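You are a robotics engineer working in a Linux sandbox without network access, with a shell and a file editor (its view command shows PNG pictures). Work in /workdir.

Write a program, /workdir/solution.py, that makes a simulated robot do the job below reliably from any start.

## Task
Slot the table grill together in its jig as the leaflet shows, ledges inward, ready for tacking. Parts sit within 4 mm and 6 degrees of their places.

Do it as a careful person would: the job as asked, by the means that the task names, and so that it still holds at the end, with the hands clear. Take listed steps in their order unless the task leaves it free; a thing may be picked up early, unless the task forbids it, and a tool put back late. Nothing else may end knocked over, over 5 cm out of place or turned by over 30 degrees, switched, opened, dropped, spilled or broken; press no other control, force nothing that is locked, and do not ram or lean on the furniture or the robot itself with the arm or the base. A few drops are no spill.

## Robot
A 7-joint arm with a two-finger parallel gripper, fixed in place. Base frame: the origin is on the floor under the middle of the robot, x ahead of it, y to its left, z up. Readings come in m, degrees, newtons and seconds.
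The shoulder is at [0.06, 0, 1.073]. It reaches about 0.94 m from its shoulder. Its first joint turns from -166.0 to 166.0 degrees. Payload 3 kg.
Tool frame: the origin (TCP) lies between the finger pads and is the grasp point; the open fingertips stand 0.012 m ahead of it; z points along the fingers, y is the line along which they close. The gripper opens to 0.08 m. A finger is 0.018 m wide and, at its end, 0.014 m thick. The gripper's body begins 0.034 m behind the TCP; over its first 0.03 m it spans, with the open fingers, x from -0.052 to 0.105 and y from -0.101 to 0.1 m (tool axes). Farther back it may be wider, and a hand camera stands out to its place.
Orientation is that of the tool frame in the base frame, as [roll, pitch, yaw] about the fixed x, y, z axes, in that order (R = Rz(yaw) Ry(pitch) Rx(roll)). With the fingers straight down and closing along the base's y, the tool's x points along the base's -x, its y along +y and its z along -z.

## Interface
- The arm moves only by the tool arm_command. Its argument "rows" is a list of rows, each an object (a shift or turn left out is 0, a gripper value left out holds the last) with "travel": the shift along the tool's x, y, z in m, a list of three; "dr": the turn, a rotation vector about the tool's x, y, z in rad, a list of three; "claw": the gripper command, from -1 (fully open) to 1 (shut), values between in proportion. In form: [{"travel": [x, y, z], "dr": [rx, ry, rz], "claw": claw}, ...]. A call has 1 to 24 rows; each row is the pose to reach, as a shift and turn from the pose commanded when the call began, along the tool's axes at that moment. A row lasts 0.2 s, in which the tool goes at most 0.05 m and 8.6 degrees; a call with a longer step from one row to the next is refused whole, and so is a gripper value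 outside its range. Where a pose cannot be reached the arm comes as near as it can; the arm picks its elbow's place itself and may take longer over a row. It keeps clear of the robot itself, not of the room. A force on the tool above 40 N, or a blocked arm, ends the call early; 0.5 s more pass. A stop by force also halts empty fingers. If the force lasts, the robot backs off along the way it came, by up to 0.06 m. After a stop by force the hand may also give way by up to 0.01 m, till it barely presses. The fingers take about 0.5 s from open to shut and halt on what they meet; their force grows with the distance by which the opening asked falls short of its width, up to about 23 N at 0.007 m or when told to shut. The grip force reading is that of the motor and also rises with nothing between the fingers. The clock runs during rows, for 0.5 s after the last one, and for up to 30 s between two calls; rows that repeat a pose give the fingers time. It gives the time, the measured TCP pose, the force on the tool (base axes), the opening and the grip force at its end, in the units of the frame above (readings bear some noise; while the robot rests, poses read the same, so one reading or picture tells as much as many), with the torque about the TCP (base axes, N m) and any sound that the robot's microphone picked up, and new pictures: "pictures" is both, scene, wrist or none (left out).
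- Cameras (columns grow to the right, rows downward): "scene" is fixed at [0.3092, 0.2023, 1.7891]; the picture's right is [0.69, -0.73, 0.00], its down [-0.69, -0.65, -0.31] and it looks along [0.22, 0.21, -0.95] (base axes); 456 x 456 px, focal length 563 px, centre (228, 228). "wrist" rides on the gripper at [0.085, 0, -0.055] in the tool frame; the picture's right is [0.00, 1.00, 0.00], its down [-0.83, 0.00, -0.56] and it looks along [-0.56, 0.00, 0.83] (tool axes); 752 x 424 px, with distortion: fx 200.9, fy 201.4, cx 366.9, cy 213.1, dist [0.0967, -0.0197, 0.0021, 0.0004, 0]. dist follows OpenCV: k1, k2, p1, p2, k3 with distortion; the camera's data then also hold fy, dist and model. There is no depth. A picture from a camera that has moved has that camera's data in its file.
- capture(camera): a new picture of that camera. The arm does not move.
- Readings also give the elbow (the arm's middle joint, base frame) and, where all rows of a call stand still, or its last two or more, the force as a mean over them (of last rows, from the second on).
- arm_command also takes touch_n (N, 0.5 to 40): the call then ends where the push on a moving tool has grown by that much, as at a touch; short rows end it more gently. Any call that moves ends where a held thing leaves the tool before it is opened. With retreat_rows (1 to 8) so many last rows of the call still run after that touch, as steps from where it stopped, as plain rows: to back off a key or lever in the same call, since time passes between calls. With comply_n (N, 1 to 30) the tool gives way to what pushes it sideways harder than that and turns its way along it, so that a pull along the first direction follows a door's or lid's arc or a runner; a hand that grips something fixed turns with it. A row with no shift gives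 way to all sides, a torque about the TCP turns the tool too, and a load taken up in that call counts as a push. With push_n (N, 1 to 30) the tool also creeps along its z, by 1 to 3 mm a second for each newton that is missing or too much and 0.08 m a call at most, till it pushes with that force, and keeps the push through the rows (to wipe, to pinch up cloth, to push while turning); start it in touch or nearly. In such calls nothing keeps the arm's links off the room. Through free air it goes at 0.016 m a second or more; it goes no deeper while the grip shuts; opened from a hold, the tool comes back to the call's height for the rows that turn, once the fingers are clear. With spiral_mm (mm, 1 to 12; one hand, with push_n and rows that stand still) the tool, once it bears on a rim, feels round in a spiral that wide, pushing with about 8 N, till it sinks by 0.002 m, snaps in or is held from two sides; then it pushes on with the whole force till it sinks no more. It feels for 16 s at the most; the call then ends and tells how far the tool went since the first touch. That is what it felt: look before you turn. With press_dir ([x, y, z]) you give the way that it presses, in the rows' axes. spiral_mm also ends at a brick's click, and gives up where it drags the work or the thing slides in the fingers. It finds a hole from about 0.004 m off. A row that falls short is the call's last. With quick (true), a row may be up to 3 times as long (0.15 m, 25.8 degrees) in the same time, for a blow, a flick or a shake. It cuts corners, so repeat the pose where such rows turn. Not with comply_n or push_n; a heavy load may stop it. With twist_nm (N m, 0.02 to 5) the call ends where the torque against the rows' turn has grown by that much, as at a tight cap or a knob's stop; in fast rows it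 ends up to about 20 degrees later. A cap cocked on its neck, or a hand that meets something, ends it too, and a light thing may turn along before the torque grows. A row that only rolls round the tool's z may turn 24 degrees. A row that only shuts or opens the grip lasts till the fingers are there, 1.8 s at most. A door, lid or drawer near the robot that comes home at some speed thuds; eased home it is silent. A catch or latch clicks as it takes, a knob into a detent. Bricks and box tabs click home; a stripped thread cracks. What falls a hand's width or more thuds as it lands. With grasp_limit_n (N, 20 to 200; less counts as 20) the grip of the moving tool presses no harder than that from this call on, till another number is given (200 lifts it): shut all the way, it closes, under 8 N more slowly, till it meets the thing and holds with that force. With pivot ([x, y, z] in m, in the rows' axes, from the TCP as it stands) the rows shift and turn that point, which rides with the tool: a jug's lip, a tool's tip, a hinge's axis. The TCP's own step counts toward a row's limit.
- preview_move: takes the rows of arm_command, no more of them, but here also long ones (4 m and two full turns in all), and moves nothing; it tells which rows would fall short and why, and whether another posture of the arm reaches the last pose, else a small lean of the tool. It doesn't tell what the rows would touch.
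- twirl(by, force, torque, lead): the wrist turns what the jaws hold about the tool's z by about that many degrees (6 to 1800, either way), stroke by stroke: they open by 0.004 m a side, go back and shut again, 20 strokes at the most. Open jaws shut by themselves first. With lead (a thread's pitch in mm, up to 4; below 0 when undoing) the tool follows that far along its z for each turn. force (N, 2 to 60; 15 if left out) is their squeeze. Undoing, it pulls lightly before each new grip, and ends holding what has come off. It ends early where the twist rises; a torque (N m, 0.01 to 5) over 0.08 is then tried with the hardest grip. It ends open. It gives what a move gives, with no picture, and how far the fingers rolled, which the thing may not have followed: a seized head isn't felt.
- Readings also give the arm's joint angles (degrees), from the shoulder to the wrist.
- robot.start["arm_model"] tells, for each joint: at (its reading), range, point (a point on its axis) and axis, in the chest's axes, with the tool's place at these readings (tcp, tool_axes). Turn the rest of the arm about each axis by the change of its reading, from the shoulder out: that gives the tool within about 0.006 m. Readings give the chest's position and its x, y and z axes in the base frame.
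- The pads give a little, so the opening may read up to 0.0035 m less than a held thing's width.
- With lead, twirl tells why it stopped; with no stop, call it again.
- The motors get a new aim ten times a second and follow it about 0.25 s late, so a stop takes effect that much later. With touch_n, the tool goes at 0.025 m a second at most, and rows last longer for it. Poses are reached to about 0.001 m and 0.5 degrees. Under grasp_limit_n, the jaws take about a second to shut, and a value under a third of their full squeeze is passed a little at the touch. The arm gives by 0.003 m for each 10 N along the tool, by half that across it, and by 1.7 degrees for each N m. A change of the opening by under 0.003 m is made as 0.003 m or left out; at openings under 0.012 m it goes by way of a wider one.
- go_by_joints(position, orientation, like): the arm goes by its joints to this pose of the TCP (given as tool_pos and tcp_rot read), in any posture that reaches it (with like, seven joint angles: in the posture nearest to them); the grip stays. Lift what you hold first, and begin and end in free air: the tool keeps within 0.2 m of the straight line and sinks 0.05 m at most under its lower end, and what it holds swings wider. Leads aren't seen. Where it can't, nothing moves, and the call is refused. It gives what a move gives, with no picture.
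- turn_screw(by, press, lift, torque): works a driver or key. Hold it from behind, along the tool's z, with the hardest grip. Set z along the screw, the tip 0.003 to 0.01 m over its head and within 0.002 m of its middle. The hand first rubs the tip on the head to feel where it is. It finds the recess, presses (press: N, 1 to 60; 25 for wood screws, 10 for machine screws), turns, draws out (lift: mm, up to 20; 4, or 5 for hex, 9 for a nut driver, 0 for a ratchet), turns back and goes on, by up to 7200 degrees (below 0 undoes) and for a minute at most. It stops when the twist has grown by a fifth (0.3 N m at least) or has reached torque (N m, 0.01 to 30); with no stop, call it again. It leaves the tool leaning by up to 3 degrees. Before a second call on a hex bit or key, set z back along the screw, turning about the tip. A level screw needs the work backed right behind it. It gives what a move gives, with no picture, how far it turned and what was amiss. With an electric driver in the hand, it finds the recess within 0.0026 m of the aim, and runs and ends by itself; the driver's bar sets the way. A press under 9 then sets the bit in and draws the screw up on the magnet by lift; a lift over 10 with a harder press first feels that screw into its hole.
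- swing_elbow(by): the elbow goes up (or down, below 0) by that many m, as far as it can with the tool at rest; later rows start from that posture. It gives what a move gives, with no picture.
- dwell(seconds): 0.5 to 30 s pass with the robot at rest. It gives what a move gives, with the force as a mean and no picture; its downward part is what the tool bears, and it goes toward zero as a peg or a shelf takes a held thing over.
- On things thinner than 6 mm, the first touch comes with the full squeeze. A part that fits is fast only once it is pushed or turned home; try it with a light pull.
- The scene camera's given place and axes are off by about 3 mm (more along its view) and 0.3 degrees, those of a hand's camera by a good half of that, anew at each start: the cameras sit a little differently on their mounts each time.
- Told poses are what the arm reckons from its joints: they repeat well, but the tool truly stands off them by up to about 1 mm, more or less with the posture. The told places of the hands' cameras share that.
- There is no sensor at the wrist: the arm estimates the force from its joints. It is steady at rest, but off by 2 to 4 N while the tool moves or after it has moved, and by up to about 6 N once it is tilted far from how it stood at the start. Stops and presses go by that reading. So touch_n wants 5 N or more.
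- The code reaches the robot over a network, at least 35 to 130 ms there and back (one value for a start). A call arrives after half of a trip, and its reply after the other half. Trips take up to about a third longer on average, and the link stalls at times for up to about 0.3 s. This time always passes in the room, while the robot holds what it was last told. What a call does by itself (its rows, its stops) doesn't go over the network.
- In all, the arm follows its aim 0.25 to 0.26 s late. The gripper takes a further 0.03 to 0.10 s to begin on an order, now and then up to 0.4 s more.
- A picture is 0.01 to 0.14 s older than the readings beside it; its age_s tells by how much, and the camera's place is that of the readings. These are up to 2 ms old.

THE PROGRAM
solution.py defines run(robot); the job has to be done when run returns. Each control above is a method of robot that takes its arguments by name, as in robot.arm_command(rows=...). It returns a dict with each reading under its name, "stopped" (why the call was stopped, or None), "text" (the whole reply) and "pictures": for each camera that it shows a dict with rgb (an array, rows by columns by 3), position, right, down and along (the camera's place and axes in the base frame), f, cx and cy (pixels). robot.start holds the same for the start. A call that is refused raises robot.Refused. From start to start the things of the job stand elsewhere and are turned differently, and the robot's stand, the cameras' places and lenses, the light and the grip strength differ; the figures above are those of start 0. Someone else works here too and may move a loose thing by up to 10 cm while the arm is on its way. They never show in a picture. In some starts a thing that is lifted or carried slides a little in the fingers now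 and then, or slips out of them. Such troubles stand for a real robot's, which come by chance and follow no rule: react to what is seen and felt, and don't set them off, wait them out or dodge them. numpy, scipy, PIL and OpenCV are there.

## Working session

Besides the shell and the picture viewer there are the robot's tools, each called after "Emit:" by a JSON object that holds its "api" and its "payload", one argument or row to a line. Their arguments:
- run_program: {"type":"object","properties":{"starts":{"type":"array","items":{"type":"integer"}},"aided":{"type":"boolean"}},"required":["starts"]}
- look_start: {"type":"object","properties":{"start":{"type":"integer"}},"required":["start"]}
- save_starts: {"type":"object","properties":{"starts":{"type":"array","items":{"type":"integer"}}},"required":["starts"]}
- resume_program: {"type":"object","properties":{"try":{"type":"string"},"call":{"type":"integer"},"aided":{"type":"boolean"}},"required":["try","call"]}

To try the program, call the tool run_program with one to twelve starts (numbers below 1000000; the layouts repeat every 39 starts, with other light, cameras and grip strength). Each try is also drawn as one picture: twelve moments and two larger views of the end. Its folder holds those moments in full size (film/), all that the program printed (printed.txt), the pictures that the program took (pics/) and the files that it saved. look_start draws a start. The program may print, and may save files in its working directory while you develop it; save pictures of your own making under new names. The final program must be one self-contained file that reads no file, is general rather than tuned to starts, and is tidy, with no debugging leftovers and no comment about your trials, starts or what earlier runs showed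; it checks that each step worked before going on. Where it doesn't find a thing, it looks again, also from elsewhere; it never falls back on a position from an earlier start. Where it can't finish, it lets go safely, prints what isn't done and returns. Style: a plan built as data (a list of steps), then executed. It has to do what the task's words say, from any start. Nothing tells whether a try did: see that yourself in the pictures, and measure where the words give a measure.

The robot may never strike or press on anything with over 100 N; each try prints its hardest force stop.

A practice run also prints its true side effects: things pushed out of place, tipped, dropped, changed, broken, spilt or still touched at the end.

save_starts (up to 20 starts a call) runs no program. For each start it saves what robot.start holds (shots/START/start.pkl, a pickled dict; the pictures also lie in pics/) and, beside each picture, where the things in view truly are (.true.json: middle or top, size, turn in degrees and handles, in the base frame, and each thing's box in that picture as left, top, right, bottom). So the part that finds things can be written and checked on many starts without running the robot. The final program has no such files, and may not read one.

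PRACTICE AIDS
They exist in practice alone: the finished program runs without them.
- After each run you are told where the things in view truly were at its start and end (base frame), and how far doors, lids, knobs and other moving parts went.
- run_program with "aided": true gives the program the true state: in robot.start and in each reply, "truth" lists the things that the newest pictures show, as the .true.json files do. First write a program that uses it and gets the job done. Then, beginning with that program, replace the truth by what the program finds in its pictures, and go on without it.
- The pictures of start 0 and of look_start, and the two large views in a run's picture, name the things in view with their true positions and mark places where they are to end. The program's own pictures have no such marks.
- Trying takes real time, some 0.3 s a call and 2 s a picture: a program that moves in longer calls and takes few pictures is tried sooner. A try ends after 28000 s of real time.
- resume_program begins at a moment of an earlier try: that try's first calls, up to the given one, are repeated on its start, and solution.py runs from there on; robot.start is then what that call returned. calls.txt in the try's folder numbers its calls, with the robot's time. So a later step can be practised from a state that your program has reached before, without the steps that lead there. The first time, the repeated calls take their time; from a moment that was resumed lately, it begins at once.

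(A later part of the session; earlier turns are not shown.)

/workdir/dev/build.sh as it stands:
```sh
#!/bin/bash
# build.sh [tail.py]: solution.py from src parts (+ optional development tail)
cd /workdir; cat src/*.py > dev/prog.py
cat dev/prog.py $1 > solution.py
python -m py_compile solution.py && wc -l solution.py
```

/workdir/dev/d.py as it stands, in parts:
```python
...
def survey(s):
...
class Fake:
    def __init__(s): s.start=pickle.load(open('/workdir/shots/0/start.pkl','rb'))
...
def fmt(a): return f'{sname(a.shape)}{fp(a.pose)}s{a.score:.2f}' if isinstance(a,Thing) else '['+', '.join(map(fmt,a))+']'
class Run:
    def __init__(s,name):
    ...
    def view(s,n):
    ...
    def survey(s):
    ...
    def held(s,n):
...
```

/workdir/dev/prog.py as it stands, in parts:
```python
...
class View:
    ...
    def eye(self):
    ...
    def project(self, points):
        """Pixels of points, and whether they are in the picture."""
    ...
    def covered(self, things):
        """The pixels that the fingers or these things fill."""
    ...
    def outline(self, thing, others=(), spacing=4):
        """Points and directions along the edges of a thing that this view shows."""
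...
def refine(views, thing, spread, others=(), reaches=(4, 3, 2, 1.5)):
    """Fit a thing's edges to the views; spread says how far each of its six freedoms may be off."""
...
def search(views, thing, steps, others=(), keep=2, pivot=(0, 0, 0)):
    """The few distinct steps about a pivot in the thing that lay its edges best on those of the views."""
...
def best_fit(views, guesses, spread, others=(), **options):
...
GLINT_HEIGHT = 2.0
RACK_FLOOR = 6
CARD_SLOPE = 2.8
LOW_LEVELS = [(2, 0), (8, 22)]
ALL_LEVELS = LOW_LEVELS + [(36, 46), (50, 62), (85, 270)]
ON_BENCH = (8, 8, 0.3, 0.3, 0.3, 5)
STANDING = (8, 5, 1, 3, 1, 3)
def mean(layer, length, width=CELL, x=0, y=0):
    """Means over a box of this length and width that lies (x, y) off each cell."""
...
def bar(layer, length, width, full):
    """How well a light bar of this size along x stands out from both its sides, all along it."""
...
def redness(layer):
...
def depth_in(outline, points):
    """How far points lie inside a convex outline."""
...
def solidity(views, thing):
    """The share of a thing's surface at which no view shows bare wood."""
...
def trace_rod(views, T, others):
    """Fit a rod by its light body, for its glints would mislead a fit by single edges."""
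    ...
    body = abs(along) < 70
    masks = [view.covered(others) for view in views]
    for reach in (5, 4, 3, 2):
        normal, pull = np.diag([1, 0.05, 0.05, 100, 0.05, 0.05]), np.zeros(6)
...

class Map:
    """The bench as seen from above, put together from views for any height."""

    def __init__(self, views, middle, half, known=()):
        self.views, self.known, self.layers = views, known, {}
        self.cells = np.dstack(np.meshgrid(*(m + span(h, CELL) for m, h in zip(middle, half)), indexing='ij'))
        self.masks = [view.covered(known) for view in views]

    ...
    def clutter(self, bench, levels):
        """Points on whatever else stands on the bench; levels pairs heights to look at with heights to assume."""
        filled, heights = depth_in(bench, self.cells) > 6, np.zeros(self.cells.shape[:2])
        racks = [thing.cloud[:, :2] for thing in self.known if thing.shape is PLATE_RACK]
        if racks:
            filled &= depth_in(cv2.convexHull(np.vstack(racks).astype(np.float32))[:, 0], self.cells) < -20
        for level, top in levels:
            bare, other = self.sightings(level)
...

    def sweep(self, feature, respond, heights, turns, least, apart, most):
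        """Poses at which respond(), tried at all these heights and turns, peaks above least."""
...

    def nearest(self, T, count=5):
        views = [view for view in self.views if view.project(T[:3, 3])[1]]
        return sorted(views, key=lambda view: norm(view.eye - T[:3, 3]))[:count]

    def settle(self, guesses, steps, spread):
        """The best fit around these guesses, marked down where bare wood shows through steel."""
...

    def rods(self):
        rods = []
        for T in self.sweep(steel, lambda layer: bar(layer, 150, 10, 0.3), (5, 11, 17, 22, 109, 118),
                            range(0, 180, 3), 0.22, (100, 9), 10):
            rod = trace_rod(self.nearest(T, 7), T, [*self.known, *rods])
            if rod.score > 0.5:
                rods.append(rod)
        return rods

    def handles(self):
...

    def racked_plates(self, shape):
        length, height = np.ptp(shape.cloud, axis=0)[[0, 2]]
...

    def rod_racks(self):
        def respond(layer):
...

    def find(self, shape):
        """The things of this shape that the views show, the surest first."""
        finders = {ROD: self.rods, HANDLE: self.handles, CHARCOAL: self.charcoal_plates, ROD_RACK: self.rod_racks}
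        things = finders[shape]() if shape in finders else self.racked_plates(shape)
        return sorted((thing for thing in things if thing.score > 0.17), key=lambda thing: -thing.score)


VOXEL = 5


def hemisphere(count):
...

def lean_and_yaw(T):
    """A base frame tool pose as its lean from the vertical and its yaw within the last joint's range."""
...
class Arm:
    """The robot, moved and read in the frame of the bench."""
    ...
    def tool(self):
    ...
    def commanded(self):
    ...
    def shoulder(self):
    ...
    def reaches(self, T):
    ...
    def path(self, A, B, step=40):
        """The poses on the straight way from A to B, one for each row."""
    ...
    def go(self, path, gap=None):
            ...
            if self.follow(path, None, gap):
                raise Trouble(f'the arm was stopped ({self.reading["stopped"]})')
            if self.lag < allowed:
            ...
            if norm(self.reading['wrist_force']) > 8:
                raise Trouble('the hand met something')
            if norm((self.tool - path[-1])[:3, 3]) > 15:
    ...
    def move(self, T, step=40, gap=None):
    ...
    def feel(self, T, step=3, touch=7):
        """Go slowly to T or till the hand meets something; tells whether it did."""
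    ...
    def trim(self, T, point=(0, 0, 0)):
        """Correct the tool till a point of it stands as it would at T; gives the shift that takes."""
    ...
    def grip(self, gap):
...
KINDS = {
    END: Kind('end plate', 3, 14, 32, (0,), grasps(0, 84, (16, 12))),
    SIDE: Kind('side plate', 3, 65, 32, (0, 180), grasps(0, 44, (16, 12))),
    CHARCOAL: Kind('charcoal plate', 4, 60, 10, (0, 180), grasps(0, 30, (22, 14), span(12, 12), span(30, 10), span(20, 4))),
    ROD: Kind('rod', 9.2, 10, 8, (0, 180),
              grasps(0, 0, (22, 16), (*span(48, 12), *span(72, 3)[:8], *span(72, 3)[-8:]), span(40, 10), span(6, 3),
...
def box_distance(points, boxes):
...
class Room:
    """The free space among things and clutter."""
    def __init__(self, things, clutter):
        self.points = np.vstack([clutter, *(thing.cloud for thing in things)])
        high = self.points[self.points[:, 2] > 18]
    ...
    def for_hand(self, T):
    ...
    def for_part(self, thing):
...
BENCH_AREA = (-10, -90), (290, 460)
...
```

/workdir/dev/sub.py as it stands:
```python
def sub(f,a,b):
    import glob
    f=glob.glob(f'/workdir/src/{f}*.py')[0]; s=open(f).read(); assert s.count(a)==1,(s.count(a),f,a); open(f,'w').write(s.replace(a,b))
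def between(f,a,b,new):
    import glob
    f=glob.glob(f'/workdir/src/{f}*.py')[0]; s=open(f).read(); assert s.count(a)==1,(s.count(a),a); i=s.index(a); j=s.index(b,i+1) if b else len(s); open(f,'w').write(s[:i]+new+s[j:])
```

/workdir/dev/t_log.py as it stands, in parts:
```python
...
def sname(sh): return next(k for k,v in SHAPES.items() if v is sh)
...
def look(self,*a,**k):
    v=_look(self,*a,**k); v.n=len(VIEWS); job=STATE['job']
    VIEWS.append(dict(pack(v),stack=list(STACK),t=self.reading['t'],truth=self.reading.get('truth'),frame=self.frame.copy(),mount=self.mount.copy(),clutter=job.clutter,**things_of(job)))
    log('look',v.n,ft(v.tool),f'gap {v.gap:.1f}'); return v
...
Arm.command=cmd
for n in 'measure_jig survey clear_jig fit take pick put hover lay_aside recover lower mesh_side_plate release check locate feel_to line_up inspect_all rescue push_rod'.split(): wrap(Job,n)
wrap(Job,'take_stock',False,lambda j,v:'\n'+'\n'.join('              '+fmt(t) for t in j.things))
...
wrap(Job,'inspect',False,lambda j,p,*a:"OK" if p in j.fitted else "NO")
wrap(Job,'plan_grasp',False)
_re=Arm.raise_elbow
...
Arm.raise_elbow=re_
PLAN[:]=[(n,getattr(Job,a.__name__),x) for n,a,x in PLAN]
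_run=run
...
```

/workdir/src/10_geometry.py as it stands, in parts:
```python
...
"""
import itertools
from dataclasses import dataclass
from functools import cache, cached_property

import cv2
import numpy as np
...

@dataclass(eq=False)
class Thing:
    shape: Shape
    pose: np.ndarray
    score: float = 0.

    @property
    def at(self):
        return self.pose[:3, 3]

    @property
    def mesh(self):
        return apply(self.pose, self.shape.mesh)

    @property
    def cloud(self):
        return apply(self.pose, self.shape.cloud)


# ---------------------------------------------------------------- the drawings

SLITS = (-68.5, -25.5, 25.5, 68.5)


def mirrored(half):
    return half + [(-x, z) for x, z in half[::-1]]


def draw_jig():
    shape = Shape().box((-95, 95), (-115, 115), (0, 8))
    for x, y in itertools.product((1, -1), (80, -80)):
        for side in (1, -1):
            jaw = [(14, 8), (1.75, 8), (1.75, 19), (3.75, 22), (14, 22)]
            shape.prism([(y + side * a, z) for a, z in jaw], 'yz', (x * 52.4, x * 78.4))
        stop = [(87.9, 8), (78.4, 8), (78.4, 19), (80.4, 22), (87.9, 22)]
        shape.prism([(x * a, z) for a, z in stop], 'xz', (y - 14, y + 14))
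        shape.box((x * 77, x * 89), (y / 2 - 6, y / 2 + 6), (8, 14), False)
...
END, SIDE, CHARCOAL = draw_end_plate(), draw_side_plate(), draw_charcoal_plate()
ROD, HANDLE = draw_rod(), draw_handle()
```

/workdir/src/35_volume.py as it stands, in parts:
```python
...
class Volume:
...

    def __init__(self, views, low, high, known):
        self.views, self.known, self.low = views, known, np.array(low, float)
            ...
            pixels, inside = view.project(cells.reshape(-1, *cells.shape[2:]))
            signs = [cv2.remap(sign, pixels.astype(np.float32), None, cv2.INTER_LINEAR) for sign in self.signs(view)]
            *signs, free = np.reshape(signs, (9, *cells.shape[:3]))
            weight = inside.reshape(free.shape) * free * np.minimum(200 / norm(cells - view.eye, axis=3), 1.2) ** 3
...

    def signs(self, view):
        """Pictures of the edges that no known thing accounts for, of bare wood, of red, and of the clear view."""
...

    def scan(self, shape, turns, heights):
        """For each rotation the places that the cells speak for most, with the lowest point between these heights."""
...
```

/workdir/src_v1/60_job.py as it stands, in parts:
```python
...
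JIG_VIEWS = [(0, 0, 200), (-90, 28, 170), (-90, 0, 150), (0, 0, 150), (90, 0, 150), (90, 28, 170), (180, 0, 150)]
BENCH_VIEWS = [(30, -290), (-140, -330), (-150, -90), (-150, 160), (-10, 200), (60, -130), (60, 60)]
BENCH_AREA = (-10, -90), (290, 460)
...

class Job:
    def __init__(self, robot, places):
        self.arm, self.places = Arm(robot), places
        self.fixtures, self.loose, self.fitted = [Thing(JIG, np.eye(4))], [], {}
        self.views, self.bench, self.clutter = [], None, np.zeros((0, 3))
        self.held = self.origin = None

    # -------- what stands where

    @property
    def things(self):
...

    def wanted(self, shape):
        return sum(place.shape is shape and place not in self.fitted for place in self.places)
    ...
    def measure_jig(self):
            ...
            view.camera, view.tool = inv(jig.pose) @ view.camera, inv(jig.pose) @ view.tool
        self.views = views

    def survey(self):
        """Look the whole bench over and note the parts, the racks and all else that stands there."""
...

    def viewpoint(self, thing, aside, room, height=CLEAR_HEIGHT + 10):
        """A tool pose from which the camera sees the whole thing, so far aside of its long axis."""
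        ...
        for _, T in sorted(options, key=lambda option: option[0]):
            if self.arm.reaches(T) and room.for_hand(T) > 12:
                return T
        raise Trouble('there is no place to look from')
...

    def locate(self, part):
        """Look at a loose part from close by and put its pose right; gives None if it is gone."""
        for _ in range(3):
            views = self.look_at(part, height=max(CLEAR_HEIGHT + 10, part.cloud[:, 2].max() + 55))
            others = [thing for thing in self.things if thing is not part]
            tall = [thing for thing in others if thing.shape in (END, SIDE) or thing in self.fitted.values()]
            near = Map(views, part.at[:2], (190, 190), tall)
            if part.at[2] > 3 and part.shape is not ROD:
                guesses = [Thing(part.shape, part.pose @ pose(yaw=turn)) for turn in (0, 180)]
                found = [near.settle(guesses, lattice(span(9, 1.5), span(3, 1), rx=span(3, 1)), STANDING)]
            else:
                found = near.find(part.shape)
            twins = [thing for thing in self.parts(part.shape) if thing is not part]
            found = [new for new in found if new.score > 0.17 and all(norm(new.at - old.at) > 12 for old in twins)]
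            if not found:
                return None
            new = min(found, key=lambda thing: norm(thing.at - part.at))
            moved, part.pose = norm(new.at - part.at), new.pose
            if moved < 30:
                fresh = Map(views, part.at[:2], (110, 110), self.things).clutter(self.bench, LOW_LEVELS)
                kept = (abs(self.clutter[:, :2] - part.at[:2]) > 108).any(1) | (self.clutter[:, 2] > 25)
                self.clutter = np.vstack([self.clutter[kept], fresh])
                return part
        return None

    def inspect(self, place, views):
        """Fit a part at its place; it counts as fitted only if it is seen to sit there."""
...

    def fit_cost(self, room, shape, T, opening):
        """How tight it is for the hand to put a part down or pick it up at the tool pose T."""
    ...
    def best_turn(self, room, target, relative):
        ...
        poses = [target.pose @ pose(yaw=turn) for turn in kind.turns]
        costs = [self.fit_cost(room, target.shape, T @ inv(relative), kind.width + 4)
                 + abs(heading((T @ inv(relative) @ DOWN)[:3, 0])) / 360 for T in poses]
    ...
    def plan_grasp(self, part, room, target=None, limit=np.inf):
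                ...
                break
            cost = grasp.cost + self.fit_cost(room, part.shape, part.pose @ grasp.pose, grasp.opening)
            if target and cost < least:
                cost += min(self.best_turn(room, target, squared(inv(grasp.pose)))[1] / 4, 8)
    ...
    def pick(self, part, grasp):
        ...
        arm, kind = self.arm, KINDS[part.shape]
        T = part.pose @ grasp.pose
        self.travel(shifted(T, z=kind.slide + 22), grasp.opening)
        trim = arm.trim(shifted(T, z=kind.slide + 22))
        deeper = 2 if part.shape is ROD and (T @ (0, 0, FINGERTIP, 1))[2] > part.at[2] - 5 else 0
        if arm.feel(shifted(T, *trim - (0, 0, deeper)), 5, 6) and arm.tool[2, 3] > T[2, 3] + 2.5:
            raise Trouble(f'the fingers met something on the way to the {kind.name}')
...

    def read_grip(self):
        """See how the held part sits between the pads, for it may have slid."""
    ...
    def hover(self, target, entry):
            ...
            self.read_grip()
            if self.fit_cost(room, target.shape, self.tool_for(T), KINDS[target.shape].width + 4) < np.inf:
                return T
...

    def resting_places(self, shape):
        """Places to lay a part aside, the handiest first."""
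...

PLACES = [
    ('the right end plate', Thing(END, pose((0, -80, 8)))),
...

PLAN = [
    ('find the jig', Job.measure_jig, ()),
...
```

View /workdir/v/a.png

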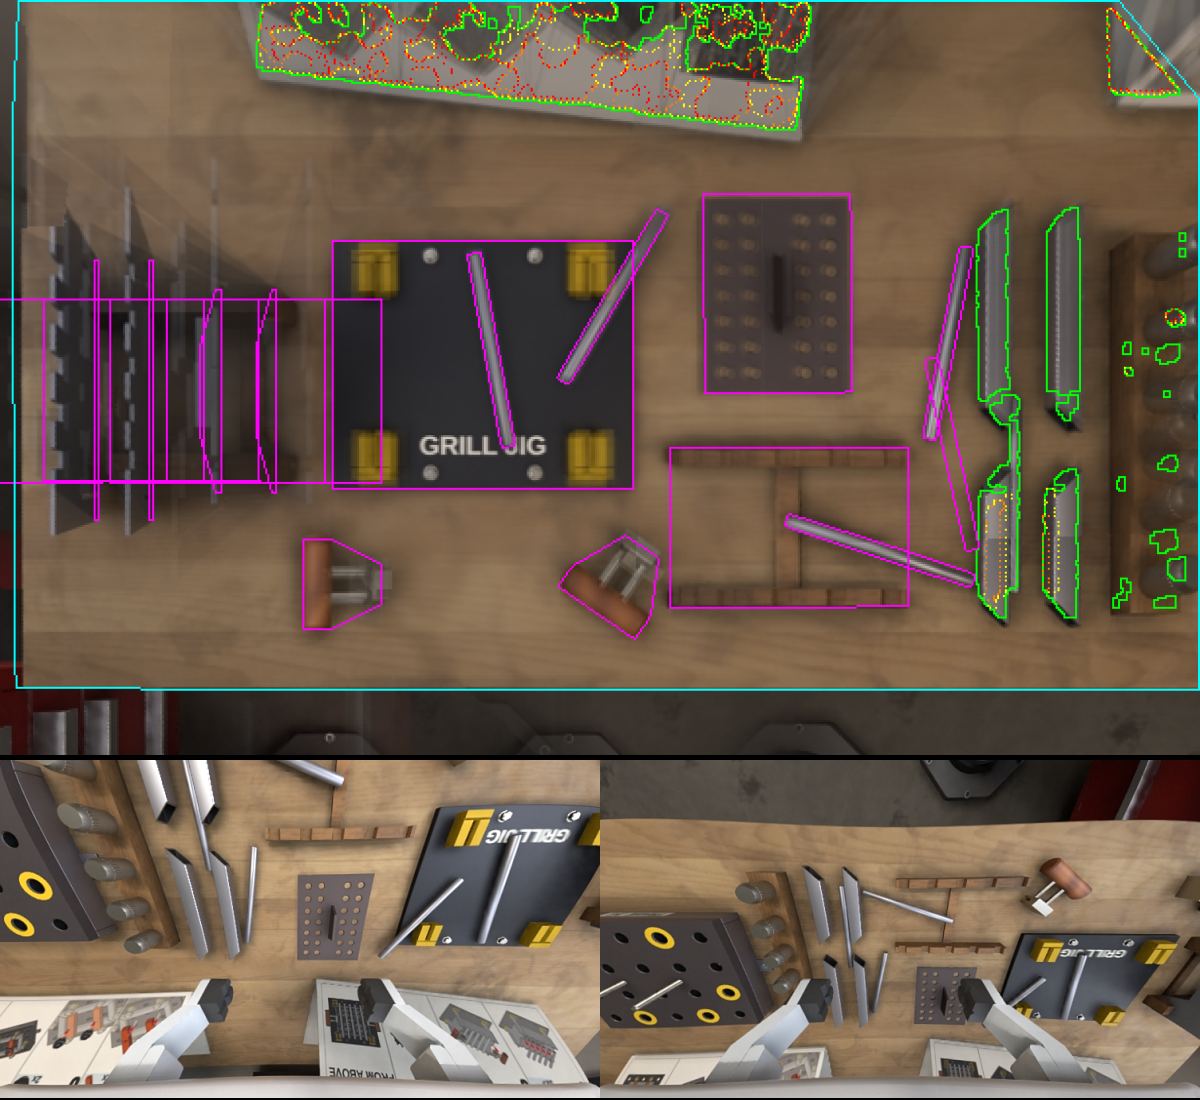

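```bash
cd /workdir/dev; cat > e.py <<'E'
from sub import *
between('30',"    def racked_plates(self, shape):","    def rod_racks(self):",'''    def plate_racks(self):
        """The plate rack, found by the light top edge of a plate that stands in it."""
        plates = []
        for shape in (END, SIDE):
            length, height = np.ptp(shape.cloud, axis=0)[[0, 2]]
            for T in self.sweep(steel, lambda layer: bar(layer, length, 3, 0.15), [RACK_FLOOR + height],
                                range(0, 180, 3), 0.15, (150, 15), 10):
                if solidity(self.nearest(T), Thing(shape, shifted(T, z=-height))) > 0.6:
                    plates.append(self.standing(shape, shifted(T, z=-height)))
        racks = []
        for plate in sorted(plates, key=lambda plate: -plate.score)[:1]:
            for slit in SLITS:
                guess = Thing(PLATE_RACK, pose(apply(plate.pose, (0, -slit, 0)) * (1, 1, 0), heading(plate.pose[:, 0])))
                guess.score = np.mean([max(self.standing(shape, T).score for shape in (END, SIDE)) for T in slits(guess)])
                racks.append(guess)
        return racks

    def standing(self, shape, T):
        steps = lattice(span(36, 1.5), span(3, 1.5), rz=span(1, 1))
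        return self.settle([Thing(shape, T @ pose(yaw=turn)) for turn in (0, 180)[:1 + (shape is END)]], steps, STANDING)

    @cached_property
    def racked_plates(self):
        """For each slit of the rack the plate that fits there best."""
        return [max((self.standing(shape, T) for shape in (END, SIDE)), key=lambda plate: plate.score)
                for rack in self.known if rack.shape is PLATE_RACK for T in slits(rack)]

''')
between('30',"    def find(self, shape):",None,'''    def find(self, shape):
        """The things of this shape that lie or stand as they are meant to, the surest first."""
        finders = {ROD: self.rods, HANDLE: self.handles, CHARCOAL: self.charcoal_plates, ROD_RACK: self.rod_racks,
                   PLATE_RACK: self.plate_racks}
        things = finders[shape]() if shape in finders else self.racked_plates
        return sorted((thing for thing in things if thing.shape is shape and thing.score > LEAST_SCORE),
                      key=lambda thing: -thing.score)


''')
sub('30',"RACK_FLOOR = 6\n","RACK_FLOOR = 6\nLEAST_SCORE = 0.17\n")
sub('30',"class Map:",'''def slits(rack):
    """The poses of plates that stand in the rack."""
    return [rack.pose @ pose((0, y, RACK_FLOOR)) for y in SLITS]


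class Map:''')
sub('30',"""        racks = [thing.cloud[:, :2] for thing in self.known if thing.shape is PLATE_RACK]
        if racks:
            filled &= depth_in(cv2.convexHull(np.vstack(racks).astype(np.float32))[:, 0], self.cells) < -20
""","""        for rack in (thing for thing in self.known if thing.shape is PLATE_RACK):
            filled &= depth_in(cv2.convexHull(np.float32(rack.cloud[:, :2]))[:, 0], self.cells) < -20
""")
sub('30',"""        self.masks = [view.covered(known) for view in views]""","""        self.masks = [view.covered([thing for thing in known if thing.shape not in see_through]) for view in views]""")
sub('30',"def __init__(self, views, middle, half, known=()):","def __init__(self, views, middle, half, known=(), see_through=(JIG, PLATE_RACK, ROD_RACK)):")
E
python e.py; ../dev/build.sh; cat > x.py <<'E'
from d import *
for s in sys.argv[1:]:
    r=Run(s); vs=r.survey(); t0=time.time()
    m=Map(vs,*BENCH_AREA); racks=m.plate_racks(); print(s,' '.join(f'({t.at[0]:.0f},{t.at[1]:.0f},{heading(t.pose[:,0]):.1f}){t.score:.2f}' for t in racks),f'{time.time()-t0:.0f}s')
    rack=max(racks,key=lambda t:t.score); m=Map(vs,*BENCH_AREA,[rack])
    print('   ',[[f'{m.standing(sh,T).score:.2f}' for sh in (END,SIDE)] for T in slits(rack)],fmt(refine(vs,rack,ON_BENCH,m.racked_plates)))
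E
python x.py 017_start10 017_start11 017_start7 017_start13 016_start4 013_start0
```

```text
1699 solution.py
017_start10 (-20,272,-0.0)0.24 (-20,229,-0.0)0.42 (-20,178,-0.0)0.19 (-20,135,-0.0)0.24 29s
    [['0.59', '0.02'], ['0.41', '0.12'], ['0.10', '0.34'], ['0.09', '0.47']] PLATE_RACK(-19.7 228.6 0.2 | -0.2 -0.1 -0.3)s0.39
017_start11 (-20,229,0.0)0.44 (-20,186,0.0)0.28 (-20,135,0.0)0.25 (-20,92,0.0)0.15 25s
    [['0.61', '0.02'], ['0.44', '0.12'], ['0.10', '0.38'], ['0.08', '0.46']] PLATE_RACK(-19.5 228.2 -0.3 | -0.4 -0.2 -0.5)s0.40
017_start7 (-20,229,-0.1)0.49 (-20,186,-0.1)0.31 (-20,135,-0.1)0.26 (-20,92,-0.1)0.17 29s
    [['0.68', '0.03'], ['0.43', '0.13'], ['0.11', '0.43'], ['0.13', '0.55']] PLATE_RACK(-19.7 228.2 -0.5 | -0.2 -0.2 -0.6)s0.51
017_start13 (-20,229,0.1)0.48 (-20,186,0.1)0.31 (-20,135,0.1)0.27 (-20,92,0.1)0.17 29s
    [['0.66', '0.02'], ['0.48', '0.13'], ['0.13', '0.40'], ['0.12', '0.49']] PLATE_RACK(-19.6 228.3 -0.2 | -0.3 0.0 -0.4)s0.43
016_start4 (-20,229,-0.0)0.47 (-20,186,-0.0)0.29 (-20,135,-0.0)0.26 (-20,92,-0.0)0.17 25s
    [['0.62', '0.04'], ['0.46', '0.11'], ['0.14', '0.40'], ['0.14', '0.52']] PLATE_RACK(-19.6 228.1 0.1 | -0.2 -0.1 -0.4)s0.45
013_start0 (-20,229,-0.0)0.50 (-20,186,-0.0)0.30 (-20,135,-0.0)0.28 (-20,92,-0.0)0.17 28s
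    [['0.66', '0.03'], ['0.53', '0.14'], ['0.12', '0.41'], ['0.13', '0.53']] PLATE_RACK(-19.6 228.5 -0.5 | -0.2 -0.1 -0.4)s0.45
```

```bash
cd /workdir/dev; cat > e.py <<'E'
from sub import *
sub('30',"def __init__(self, views, middle, half, known=(), see_through=(JIG, PLATE_RACK, ROD_RACK)):","def __init__(self, views, middle, half, known=(), see_through=FIXTURES):")
sub('10',"ROD, HANDLE = draw_rod(), draw_handle()\n","ROD, HANDLE = draw_rod(), draw_handle()\nFIXTURES, PLATES = (JIG, PLATE_RACK, ROD_RACK), (END, SIDE)\n")
between('35',"    def signs(self, view):","    def scan(",'''    def signs(self, view, clutter):
        """Pictures of the edges that nothing known accounts for, of bare wood, of red, and of the clear view."""
        smooth = cv2.GaussianBlur(16 * np.sqrt(view.colour + 8), None, 0.8)
        dx, dy = cv2.Sobel(smooth, -1, 1, 0) / 4, cv2.Sobel(smooth, -1, 0, 1) / 4
        xx, xy, yy = (cv2.GaussianBlur((a * b).sum(2), None, 0.7) for a, b in ((dx, dx), (dx, dy), (dy, dy)))
        change, turn = np.hypot(xx - yy, 2 * xy) ** 0.5, np.arctan2(2 * xy, xx - yy) / 2
        columns, rows = np.indices(turn.shape, np.float32)[::-1]
        beside = [cv2.remap(change, columns + k * np.cos(turn), rows + k * np.sin(turn), cv2.INTER_LINEAR)
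                  for k in (1, -1)]
        explained = view.covered([thing for thing in self.known if thing.shape in (ROD, HANDLE)])
        for points in (clutter, *(view.outline(thing, self.known, 2)[0] for thing in self.known)):
            pixels, inside = view.project(points)
            for pixel in np.round(pixels[inside]).astype(int).tolist():
                cv2.circle(explained, pixel, 4 if points is clutter else 2, 1, -1)
        strength = np.clip((change - 4) / 8, 0, 1) * (change >= np.maximum(*beside)) * (1 - explained)
        normal = unit(np.cross(view.rays, np.dstack([-np.sin(turn), np.cos(turn), 0 * turn])))
        run, normal = (v @ np.float32(view.camera[:3, :3].T) for v in (unit(np.cross(normal, view.rays)), normal))
        density = np.maximum(cv2.GaussianBlur(strength, None, 2.2), 0.14)
        forms = [cv2.GaussianBlur(strength * (run[..., a] * run[..., b] - 2 * normal[..., a] * normal[..., b]), None, 2.2)
                 / density for a, b in zip(*PAIRS)]
        red = np.clip((redness(cv2.blur(view.tint, (3, 3))) - 0.1) / 0.12, 0, 1) * (1 - explained)
        return np.float32([*forms, cv2.erode(view.bare, np.ones((7, 7))), red, 1 - view.covered(())])

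''')
sub('35',"def __init__(self, views, low, high, known):","def __init__(self, views, low, high, known, clutter):")
sub('35',"for sign in self.signs(view)]","\n                     for sign in self.signs(view, clutter)]")
sub('35',"cv2.INTER_LINEAR) \n","cv2.INTER_LINEAR)\n")
open('/workdir/src/35_volume.py','a').write('''

ANYHOW = (6, 6, 6, 8, 8, 8)


def settle_anyhow(views, guess, known):
    """Fit a part to the views in all six freedoms."""
    views = nearest_views(views, apply(guess.pose, guess.shape.middle), 6)
    if guess.shape is ROD:
        return trace_rod(views, guess.pose, [thing for thing in known if thing.shape not in FIXTURES])
    near = [-2.5, 0, 2.5]
    guesses = search(views, guess, lattice(*[near] * 6), known, 1, guess.shape.middle)
    thing = best_fit(views, [guess, *guesses], ANYHOW, known, reaches=(5, 4, 3, 2, 1.5))
    thing.score *= np.clip((solidity(views, thing) - 0.55) / 0.25, 0, 1)
    return thing


def strays(views, shape, middle, half, known, clutter):
    """Parts of this shape that lie anyhow in an area."""
    volume = Volume(views, (*np.subtract(middle, half), -2), (*np.add(middle, half), 170), known, clutter)
    if shape is ROD:
        turns, flips = [pose(yaw=heading(way), pitch=-np.degrees(np.arcsin(way[2])))[:3, :3] for way in hemisphere(500)], []
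    else:
        turns = attitudes(110, range(0, 360, 20)) if shape is HANDLE else attitudes(260, range(0, 360, 12))[:3900]
        flips = [pose(roll=180), pose(pitch=180), pose(yaw=180)][:3 if shape is END else 1]
    guesses = volume.guesses(shape, turns, (-2, 118), ANYHOW, [np.eye(4), *flips], 10)
    return [settle_anyhow(views, guess, known) for guess in guesses]


''')
between('30',"    def nearest(self, T, count=5):","    def settle(",'''    def nearest(self, T, count=5):
        return nearest_views(self.views, T[:3, 3], count)

''')
sub('30',"def slits(rack):",'''def nearest_views(views, point, count):
    return sorted((view for view in views if view.project(point)[1]), key=lambda view: norm(view.eye - point))[:count]


def slits(rack):''')
E
python e.py
python - <<'E'
import sys; sys.path.insert(0,'/workdir/dev')
from sub import *
sub('60',"""BENCH_VIEWS = [(30, -290), (-140, -330), (-150, -90), (-150, 160), (-10, 200), (60, -130), (60, 60)]""",
"""BENCH_VIEWS = [(60, 60), (60, -130), (30, -290), (-30, -420), (-140, -330), (-150, -90), (-150, 160), (-10, 260)]
JIG_AREA = np.array([[(-92, -100, 0), (92, 100, 200)]])""")
between('60',"class Job:","    # -------- what stands where",'''class Job:
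    def __init__(self, robot, places):
        self.arm, self.places = Arm(robot), places
        self.fixtures, self.loose, self.fitted = [Thing(JIG, np.eye(4))], [], {}
        self.views, self.bench = [], None
        self.clutter = self.first_clutter = np.zeros((0, 3))
        self.held, self.lost, self.failed_grasps = None, [], []
        self.measured = self.surveyed = self.cleared = self.checked = False

''')
sub('60',"        self.views = views\n","        self.views, self.measured = views, True\n")
between('60',"    def survey(self):","    def viewpoint(",'''    def look_down(self, spots, height=190):
        """Pictures from over these spots, or from as near to them as the arm can come."""
        views, room = [], self.room()
        for spot in spots:
            outward = unit(np.subtract(spot, self.arm.shoulder[:2]))
            poses = (hand((*(spot - back * outward), height), 0, pitch)
                     for back in (0, 30, -30, 60, -60, 90, 120) for pitch in (10, 0, -10))
            T = next((T for T in poses if self.can_look_from(T, room)), None)
            if T is not None:
                self.travel(T, 80)
                views.append(self.arm.look())
        return views

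    def can_look_from(self, T, room):
        on_bench = self.bench is None or depth_in(self.bench, T[:2, 3]) > -45
        return on_bench and self.arm.reaches(T) and room.for_hand(T) > 12

    def survey(self):
        """Look the whole bench over, most closely where a part was lost, and note what stands on it."""
        self.check_grill()
        spots = BENCH_VIEWS + ([] if self.views else [(-40, 60), (-40, -80)])
        ring = [part.at[:2] + way for part in self.lost for way in ((-60, 0), (10, 75), (80, 0), (10, -75))]
        views = self.views + self.look_down(ring, 165) + self.look_down(spots)
        self.views = []
        self.take_stock(views)
        self.surveyed = True

    def take_stock(self, views):
        before, self.loose = self.loose, []
        if not self.racks(PLATE_RACK):
            self.fixtures += Map(views, *BENCH_AREA).find(PLATE_RACK)[:1]
        for shapes in (PLATES, (ROD, HANDLE, CHARCOAL)):
            bench = Map(views, *BENCH_AREA, self.things)
            for shape in filter(self.wanted, shapes):
                self.loose += bench.find(shape)[:self.wanted(shape)]
        if not self.racks(ROD_RACK):
            self.fixtures += bench.find(ROD_RACK)[:1]
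        for shape in KINDS:
            self.seek_strays(views, shape, [part for part in before if part.shape is shape])
        self.lost = [part for part in self.lost if len(self.parts(part.shape)) < self.wanted(part.shape)]
        self.bench = bench.bench()
        self.clutter = Map(views, *BENCH_AREA, self.things, ()).clutter(self.bench, ALL_LEVELS)
        if not len(self.first_clutter):
            self.first_clutter = self.clutter

    def seek_strays(self, views, shape, before):
        """Search in all poses for the parts of a shape that were lost, or that are no longer as they were."""
        def among(part, parts):
            return any(norm(part.at - other.at) < 8 for other in parts)

        hints = [part for part in self.lost + before if part.shape is shape and not among(part, self.parts(shape))]
        hints += [part for part in self.lost if part.shape is shape and part not in hints]
        found = [part for part in self.parts(shape) if hints and not among(part, before)]
        self.loose = [part for part in self.loose if part not in found]
        count = self.wanted(shape) - len(self.parts(shape))
        for area in [(part.at[:2], (200, 200)) for part in hints[:2]] + [BENCH_AREA]:
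            if count > (len(found) if area is BENCH_AREA else 0):
                found = apart(found + strays(views, shape, *area, self.things, self.first_clutter), self.things)
        self.loose += found[:count]

''')
sub('60',"""    def wanted(self, shape):""","""    def racks(self, shape):
        return [thing for thing in self.fixtures if thing.shape is shape]

    def wanted(self, shape):""")
sub('60',"            if self.arm.reaches(T) and room.for_hand(T) > 12:\n","            if self.can_look_from(T, room):\n")
between('60',"    def locate(self, part):","    def inspect(",'''    def locate(self, part):
        """Look at a loose part from close by and put its pose right."""
        for _ in range(3):
            views = self.look_at(part, height=max(CLEAR_HEIGHT + 10, part.cloud[:, 2].max() + 55))
            others = [thing for thing in self.things if thing is not part]
            near = Map(views, part.at[:2], (190, 190),
                       [thing for thing in others if thing not in self.loose or thing.shape in PLATES])
            found = near.find(part.shape) if part.shape not in PLATES or upright(part) else []
            if not (upright(part) and any(norm(new.at - part.at) < 8 for new in found)):
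                found.append(settle_anyhow(views, part, others))
            found = apart(found, others)
            if not found:
                break
            new = min(found, key=lambda thing: norm(thing.at - part.at))
            moved, part.pose = norm(new.at - part.at), new.pose
            if moved < 30:
                fresh = Map(views, part.at[:2], (110, 110), self.things, ()).clutter(self.bench, LOW_LEVELS)
                kept = (abs(self.clutter[:, :2] - part.at[:2]) > 108).any(1) | (self.clutter[:, 2] > 25)
                self.clutter = np.vstack([self.clutter[kept], fresh])
                return
        self.surveyed = False
        raise Trouble(f'the {KINDS[part.shape].name} is not where it was')

''')
sub('60',"class Job:",'''def upright(part):
    return part.pose[2, 2] > 0.99


def on_jig(part):
    return box_distance(part.cloud, JIG_AREA) < 0


def apart(parts, things):
    """Of these parts, the surest first, those that are well seen, rest on something and are in nothing else."""
    kept = []
    for part in sorted(parts, key=lambda part: -part.score):
        gaps = cKDTree(np.vstack([thing.cloud for thing in (*things, *kept)])).query(part.cloud[::3])[0]
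        twin = any(other.shape is part.shape and cKDTree(other.cloud).query(part.cloud[::9])[0].mean() < 5
                   for other in (*things, *kept))
        rests = part.cloud[:, 2].min() < 30 or gaps.min() < 5
        if part.score > (0.5 if part.shape is ROD else LEAST_SCORE) and rests and not twin and np.mean(gaps < 1.5) < 0.2:
            kept.append(part)
    return kept


class Job:''')
sub('60',"""            cost = grasp.cost + self.fit_cost(room, part.shape, part.pose @ grasp.pose, grasp.opening)
""","""            T = part.pose @ grasp.pose
            cost = grasp.cost + self.fit_cost(room, T, grasp.opening)
            cost += 5 * sum(norm(offset(T, failed)) < 10 for failed in self.failed_grasps)
""")
sub('60',"def fit_cost(self, room, shape, T, opening):","def fit_cost(self, room, T, opening):")
sub('60',"self.fit_cost(room, target.shape, T @ inv(relative)","self.fit_cost(room, T @ inv(relative)")
sub('60',"self.fit_cost(room, target.shape, self.tool_for(T)","self.fit_cost(room, self.tool_for(T)")
between('60',"        if arm.feel(shifted(T, *trim - (0, 0, deeper)), 5, 6)","    def read_grip(",'''        self.failed_grasps.append(T)
        if arm.feel(shifted(T, *trim - (0, 0, deeper)), 5, 6) and arm.tool[2, 3] > T[2, 3] + 2.5:
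            raise Trouble(f'the fingers met something on the way to the {kind.name}')
        pressed = (arm.tool - arm.commanded)[2, 3] - (-trim[2])
        if deeper and pressed > 0.4:
            arm.move(shifted(arm.commanded, z=pressed + 0.5))
        arm.grip(0)
        if abs(arm.gap - kind.width) > 2.2:
            arm.grip(max(grasp.opening, arm.gap + 6))
            raise Trouble(f'the fingers missed the {kind.name}')
        self.failed_grasps.pop()
        arm.holding, self.checked = True, False
        self.held = Thing(part.shape, squared(inv(arm.tool) @ part.pose))
        self.loose.remove(part)

''')
between('60',"    def resting_places(self, shape):","PLACES = [",'''    def resting_places(self, shape, room):
        """Places to lay a part aside, the handiest first."""
        if shape is ROD:
            notches = [rack.pose @ pose((0, y, 20)) for rack in self.racks(ROD_RACK) for y in span(80, 40)]
            for T, x in itertools.product(sorted(notches, key=lambda T: abs(norm(T[:2, 3]) - 250)), (0, 13, -13)):
                if room.for_part(Thing(shape, shifted(T, z=10) @ pose((x, 0, 0)))) > 4.5:
                    yield T @ pose((x, 0, 0))
        elif shape in PLATES:
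            for T in (T for rack in self.racks(PLATE_RACK) for T in slits(rack)):
                if room.for_part(Thing(shape, shifted(T, z=30))) > 6:
                    yield T
            return
        spots = itertools.product(np.arange(-220, 120, 20), np.arange(-340, 320, 20), (0, 90, 180, 270))
        spots = [Thing(shape, pose((x, y, 5 if shape is ROD else 0), yaw))
                 for x, y, yaw in sorted(spots, key=lambda spot: np.hypot(spot[0] + 160, spot[1]))
                 if shape is HANDLE or yaw < 180]
        later = self.later_room()
        for margin, limit in ((20, 4), (8, 12)):
            for spot in spots:
                if (depth_in(self.bench, spot.cloud[::9, :2]).min() > margin + 5 and not on_jig(spot)
                        and room.for_part(spot) > margin and self.plan_grasp(spot, later, limit=limit)[0]):
                    yield spot.pose

    def lay_aside(self):
        """Put the held part down where it is out of the way and easy to take up again."""
        shape = self.held.shape
        for T in self.resting_places(shape, self.room()):
            if self.put(Thing(shape, T), 22 if shape in PLATES else 8):
                self.loose.append(Thing(shape, T))
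                return
        raise Trouble(f'there is no place to lay the {KINDS[shape].name} aside')

    def later_room(self, *without):
        """The room as it will be when the grill stands in the jig."""
        things = [thing for thing in self.things if thing.shape not in PLATES and thing not in without]
        return Room(things + [place for place in self.places if place.shape in (*PLATES, ROD)], self.clutter)

    def take(self, part, target=None):
        self.locate(part)
        grasp, _ = self.plan_grasp(part, self.room(part), target)
        if grasp is None:
            raise Trouble(f'there is no room to grasp the {KINDS[part.shape].name}')
        self.pick(part, grasp)

    # -------- the steps

    def in_the_way(self, part):
        """Whether a part lies on the jig, or could hardly be grasped once the grill stands there."""
        if on_jig(part) or part.shape in PLATES:
            return on_jig(part)
        later = self.plan_grasp(part, self.later_room(part), limit=16)[1]
        return later > 6 and self.plan_grasp(part, self.room(part), limit=later - 3)[0] is not None

    def clear_jig(self):
        for part in sorted(self.loose, key=lambda part: -part.at[2]):
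            if self.in_the_way(part):
                self.take(part)
                self.lay_aside()
        self.cleared = True

    def fit(self, place):
        """Take a part, set it in its place and see that it sits there."""
        shape, kind = place.shape, KINDS[place.shape]
        if not self.parts(shape):
            self.surveyed = False
            raise Trouble(f'no {kind.name} was found')
        on_top = sorted(filter(on_jig, self.loose), key=lambda part: -part.cloud[:, 2].mean())
        part = on_top[0] if on_top else min(self.parts(shape), key=lambda part: norm(part.at[:2]) / 500
                                            + self.plan_grasp(part, self.room(part), place, 20)[1])
        if part.shape is shape and norm(part.at - place.at) < 5 and self.check(place, part):
            return
        self.take(part, place if part.shape is shape else None)
        if part.shape is shape and len(on_top) < 2 and self.put(place, kind.entry, shape is SIDE):
            self.check(place)
        else:
            self.lay_aside()

    def check(self, place, part=None):
        """Look whether a part sits in its place; if not, it is noted as loose."""
        self.loose = [other for other in self.loose if other is not part]
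        self.fitted[place] = place
        inward = -np.sign(place.at[:2] @ place.pose[:2, 1] + 1e-6)
        seen = self.inspect(place, self.look_at(place, [0 if place.shape is ROD else 45 * inward], height=170))
        if place not in self.fitted:
            self.loose.append(part or seen)
        return place in self.fitted

    def check_grill(self):
        """See that the parts that merely rest on the grill have kept their places."""
        places = [place for place in self.fitted if place.shape in (ROD, HANDLE)]
        views = self.look_at(Thing(CHARCOAL, pose((0, 0, 109))), (30, -30), height=175) if places else []
        for place in places:
            self.inspect(place, views)
            if place not in self.fitted:
                self.check(place)
        self.checked = True

    def note(self, trouble):
        """After a part has left the fingers or the hand has met something, nothing is known for sure."""
        if self.held and not self.arm.holding:
            self.lost.append(Thing(self.held.shape, self.arm.tool @ self.held.pose))
            self.held = None
        if isinstance(trouble, (Slipped, Bumped)):
            self.surveyed = False

    def withdraw(self):
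        """Set down what is still in the hand, and lift the hand clear."""
        arm = self.arm
        if self.held:
            arm.feel(shifted(arm.commanded, z=-(arm.tool @ self.held.pose)[2, 3]), 5)
            self.release()
        if self.measured:
            arm.move(self.raised(arm.commanded, max(arm.commanded[2, 3], 200)))


''')
between('60',"PLAN = [",None,'''@dataclass(eq=False)
class Step:
    """Something to do whenever its goal does not hold, so many times at the most."""
    name: str
    action: Callable
    goal: Callable
    tries: int


def fitting(name, place):
    return Step(f'fit {name}', lambda job: job.fit(place), lambda job: place in job.fitted, 9)


PLAN = [
    Step('find the jig', Job.measure_jig, lambda job: job.measured, 4),
    Step('empty the hand', Job.lay_aside, lambda job: not job.held, 8),
    Step('look the bench over', Job.survey, lambda job: job.surveyed, 14),
    Step('clear the jig', Job.clear_jig, lambda job: job.cleared, 9),
    *(fitting(name, place) for name, place in PLACES),
    Step('check the grill', Job.check_grill, lambda job: job.checked, 6),
]


def run(robot):
    job, tried = Job(robot, [place for _, place in PLACES]), Counter()
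    while (left := [step for step in PLAN if not step.goal(job)]) and tried[left[0]] < left[0].tries:
        tried[left[0]] += 1
        try:
            left[0].action(job)
        except Trouble as trouble:
            print(f'{left[0].name}: {trouble}')
            job.note(trouble)
    with suppress(Trouble):
        job.withdraw()
    print('Not done: ' + ', '.join(step.name for step in left) if left else 'The grill is slotted together.')
''')
sub('60',"]\n\n@dataclass(eq=False)\nclass Step","]\n\n\n@dataclass(eq=False)\nclass Step")
sub('10',"import itertools\n","import itertools\nfrom collections import Counter\nfrom collections.abc import Callable\nfrom contextlib import suppress\n")
sub('40',"def lean_and_yaw(T):",'''class Bumped(Trouble):
    """The hand has met something where the way seemed free."""


def lean_and_yaw(T):''')
sub('40',"raise Trouble(f'the arm was stopped","raise Bumped(f'the arm was stopped")
sub('40',"raise Trouble('the hand met something')","raise Bumped('the hand met something')")
sub('50',"self.points = np.vstack([clutter,","self.points = np.vstack([clutter,")
s=open('/workdir/src/60_job.py').read().replace("in (END, SIDE)","in PLATES"); open('/workdir/src/60_job.py','w').write(s)
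s=open('/workdir/dev/t_log.py').read()
s=s.replace("PLAN[:]=[(n,getattr(Job,a.__name__),x) for n,a,x in PLAN]","for st in PLAN:\n    if hasattr(Job,st.action.__name__): st.action=getattr(Job,st.action.__name__)")
s=s.replace("inspect_all rescue push_rod","check_grill withdraw rescue push_rod").replace("clutter=job.clutter,**things_of(job)","clutter=job.clutter,first_clutter=job.first_clutter,lost=[(sname(t.shape),t.pose) for t in job.lost],**things_of(job)")
s=s.replace("wrap(Job,'plan_grasp',False)","wrap(Job,'plan_grasp',False) if 0 else None\n_strays=strays\ndef strays(views,shape,*a):\n    r=_strays(views,shape,*a); log('strays',sname(shape),a[0],fmt(sorted(r,key=lambda t:-t.score)[:3])); return r")
open('/workdir/dev/t_log.py','w').write(s)
E
../dev/build.sh; cat > x.py <<'E'
from d import *
for s in sys.argv[1:]:
    r=Run(s); vs=r.survey(); t0=time.time()
    j=Job(Fake(),[p for _,p in PLACES]); j.arm.frame=r.frame; j.take_stock(vs); print(s,f'{time.time()-t0:.0f}s',fmt(j.things)); t0=time.time()
    print([j.in_the_way(p) for p in j.loose],f'{time.time()-t0:.0f}s')
E
python x.py 017_start10 017_start7
```

```text
1843 solution.py
017_start10 73s [JIG(0.0 0.0 0.0 | 0.0 0.0 0.0)s0.00, PLATE_RACK(-19.7 229.3 0.0 | -0.0 0.0 0.0)s0.42, ROD_RACK(-125.4 -234.8 0.0 | 0.1 -0.0 -0.0)s0.35, END(-19.9 160.2 6.9 | -0.0 -0.1 0.1)s0.59, END(-20.0 203.6 6.9 | -0.1 0.0 0.4)s0.41, SIDE(-19.6 297.5 6.9 | -0.1 -0.1 0.6)s0.47, SIDE(-19.7 254.6 6.4 | -0.0 -0.1 0.4)s0.34, ROD(-125.8 -194.0 20.2 | -0.4 0.4 0.0)s0.99, ROD(-152.7 -370.6 5.0 | 2.9 0.0 0.0)s0.98, ROD(-132.8 -332.2 5.0 | -0.6 -0.0 -0.0)s0.96, ROD(-30.0 -350.1 113.9 | 0.4 -0.7 0.0)s0.52, HANDLE(-164.6 174.9 0.3 | 87.7 -0.0 0.1)s0.50, HANDLE(-183.5 -8.5 0.3 | -90.7 -0.1 -0.2)s0.48, CHARCOAL(62.3 -228.6 -0.9 | 99.6 0.4 -0.0)s0.59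, ROD(52.3 5.5 15.8 | 50.7 -3.1 0.0)s0.99]
[np.False_, np.False_, np.False_, np.False_, np.False_, False, False, np.False_, np.False_, np.False_, np.False_, np.True_] 9s
017_start7 75s [JIG(0.0 0.0 0.0 | 0.0 0.0 0.0)s0.00, PLATE_RACK(-20.0 228.6 0.0 | -0.1 0.0 0.0)s0.49, ROD_RACK(-125.2 -234.3 0.1 | 0.0 -0.1 -0.0)s0.50, END(-20.1 160.2 6.6 | -0.0 -0.1 0.1)s0.68, END(-20.5 203.5 6.4 | 0.2 0.2 0.2)s0.43, SIDE(-20.1 297.5 6.2 | 0.1 0.2 0.1)s0.55, SIDE(-20.1 254.5 6.3 | 0.0 0.0 0.2)s0.43, ROD(16.7 -357.5 5.8 | 169.1 -0.6 0.0)s1.00, ROD(-142.9 -305.3 7.4 | 71.8 -1.8 0.0)s1.00, ROD(-71.3 -361.2 113.4 | 12.2 -1.6 0.0)s0.65, ROD(-15.2 -382.9 112.2 | -0.7 1.4 -0.0)s0.52, HANDLE(-145.4 -118.5 -0.2 | 144.6 0.0 -0.1)s0.55, HANDLE(-168.9 83.8 0.1 | 90.1 0.1 0.0)s0.53, CHARCOAL(54.7 -226.8 -0.3 | 0.4 -0.3 -0.1)s0.63, ROD(51.9 -99.6 12.8 | -30.6 -0.3 0.0)s1.00]
[np.False_, np.False_, np.False_, np.False_, False, np.False_, np.False_, np.False_, np.False_, np.False_, np.False_, np.True_] 24s
```

```bash
cd /workdir/dev; cat > e.py <<'E'
from sub import *
s=open('/workdir/src/60_job.py').read(); a=s.index('def apart('); b=s.index('class Job:'); fn=s[a:b]; open('/workdir/src/60_job.py','w').write(s[:a]+s[b:])
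sub('30',"def slits(rack):",fn+"def slits(rack):")
sub('30',"    masks = [view.covered(others) for view in views]\n","    masks = [view.covered([thing for thing in others if thing.shape not in FIXTURES]) for view in views]\n")
sub('35',"trace_rod(views, guess.pose, [thing for thing in known if thing.shape not in FIXTURES])","trace_rod(views, guess.pose, known)")
sub('30',"""        rods = []
        for T in self.sweep(steel, lambda layer: bar(layer, 150, 10, 0.3), (5, 11, 17, 22, 109, 118),
                            range(0, 180, 3), 0.22, (100, 9), 10):
            rod = trace_rod(self.nearest(T, 7), T, [*self.known, *rods])
            if rod.score > 0.5:
                rods.append(rod)
        return rods
""","""        rods = []
        for T in self.sweep(steel, lambda layer: bar(layer, 150, 10, 0.3), (5, 11, 17, 22), range(0, 180, 3),
                            0.22, (100, 9), 10):
            rod = trace_rod(self.nearest(T, 7), T, [*self.known, *rods])
            if rod.score > 0.5:
                rods.append(rod)
        return rods
""")
sub('60',"self.loose += bench.find(shape)[:self.wanted(shape)]","self.loose += apart(bench.find(shape), self.things)[:self.wanted(shape)]")
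sub('60',"found = near.find(part.shape) if part.shape not in PLATES or upright(part) else []\n            if not (upright(part) and any(norm(new.at - part.at) < 8 for new in found)):",
"found = near.find(part.shape)\n            if not (upright(part) and any(norm(new.at - part.at) < 8 for new in found)):")
E
python e.py; ../dev/build.sh; python x.py 017_start10 017_start7 | sed 's/ | [^)]*)/)/g'
```

```text
1843 solution.py
017_start10 58s [JIG(0.0 0.0 0.0)s0.00, PLATE_RACK(-19.7 229.3 0.0)s0.42, ROD_RACK(-125.4 -234.8 0.0)s0.35, END(-19.9 160.2 6.9)s0.59, END(-20.0 203.6 6.9)s0.41, SIDE(-19.6 297.5 6.9)s0.47, SIDE(-19.7 254.6 6.4)s0.34, ROD(52.1 5.3 15.9)s0.99, ROD(-125.8 -194.0 20.2)s0.99, ROD(-152.7 -370.6 5.0)s0.98, ROD(-132.8 -332.2 5.0)s0.96, ROD(-79.7 33.5 17.3)s0.95, HANDLE(-164.6 174.9 0.3)s0.50, HANDLE(-183.5 -8.5 0.3)s0.48, CHARCOAL(62.3 -228.6 -0.9)s0.59]
[np.False_, np.False_, np.False_, np.False_, np.True_, np.False_, False, False, np.True_, np.False_, np.False_, np.False_] 7s
017_start7 65s [JIG(0.0 0.0 0.0)s0.00, PLATE_RACK(-20.0 228.6 0.0)s0.49, ROD_RACK(-125.2 -234.3 0.1)s0.50, END(-20.1 160.2 6.6)s0.68, END(-20.5 203.5 6.4)s0.43, SIDE(-20.1 297.5 6.2)s0.55, SIDE(-20.1 254.5 6.3)s0.43, ROD(11.1 -6.5 12.3)s1.00, ROD(51.8 -99.5 12.8)s1.00, ROD(16.7 -357.5 5.8)s1.00, ROD(-142.9 -305.3 7.4)s1.00, HANDLE(-145.4 -118.5 -0.2)s0.55, HANDLE(-168.9 83.8 0.1)s0.53, CHARCOAL(54.7 -226.8 -0.3)s0.63]
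[np.False_, np.False_, np.False_, np.False_, np.True_, np.True_, np.False_, np.False_, np.False_, np.False_, np.False_] 1s
```

```bash
cd /workdir && dev/build.sh dev/t_log.py
```

```text
1928 solution.py
```

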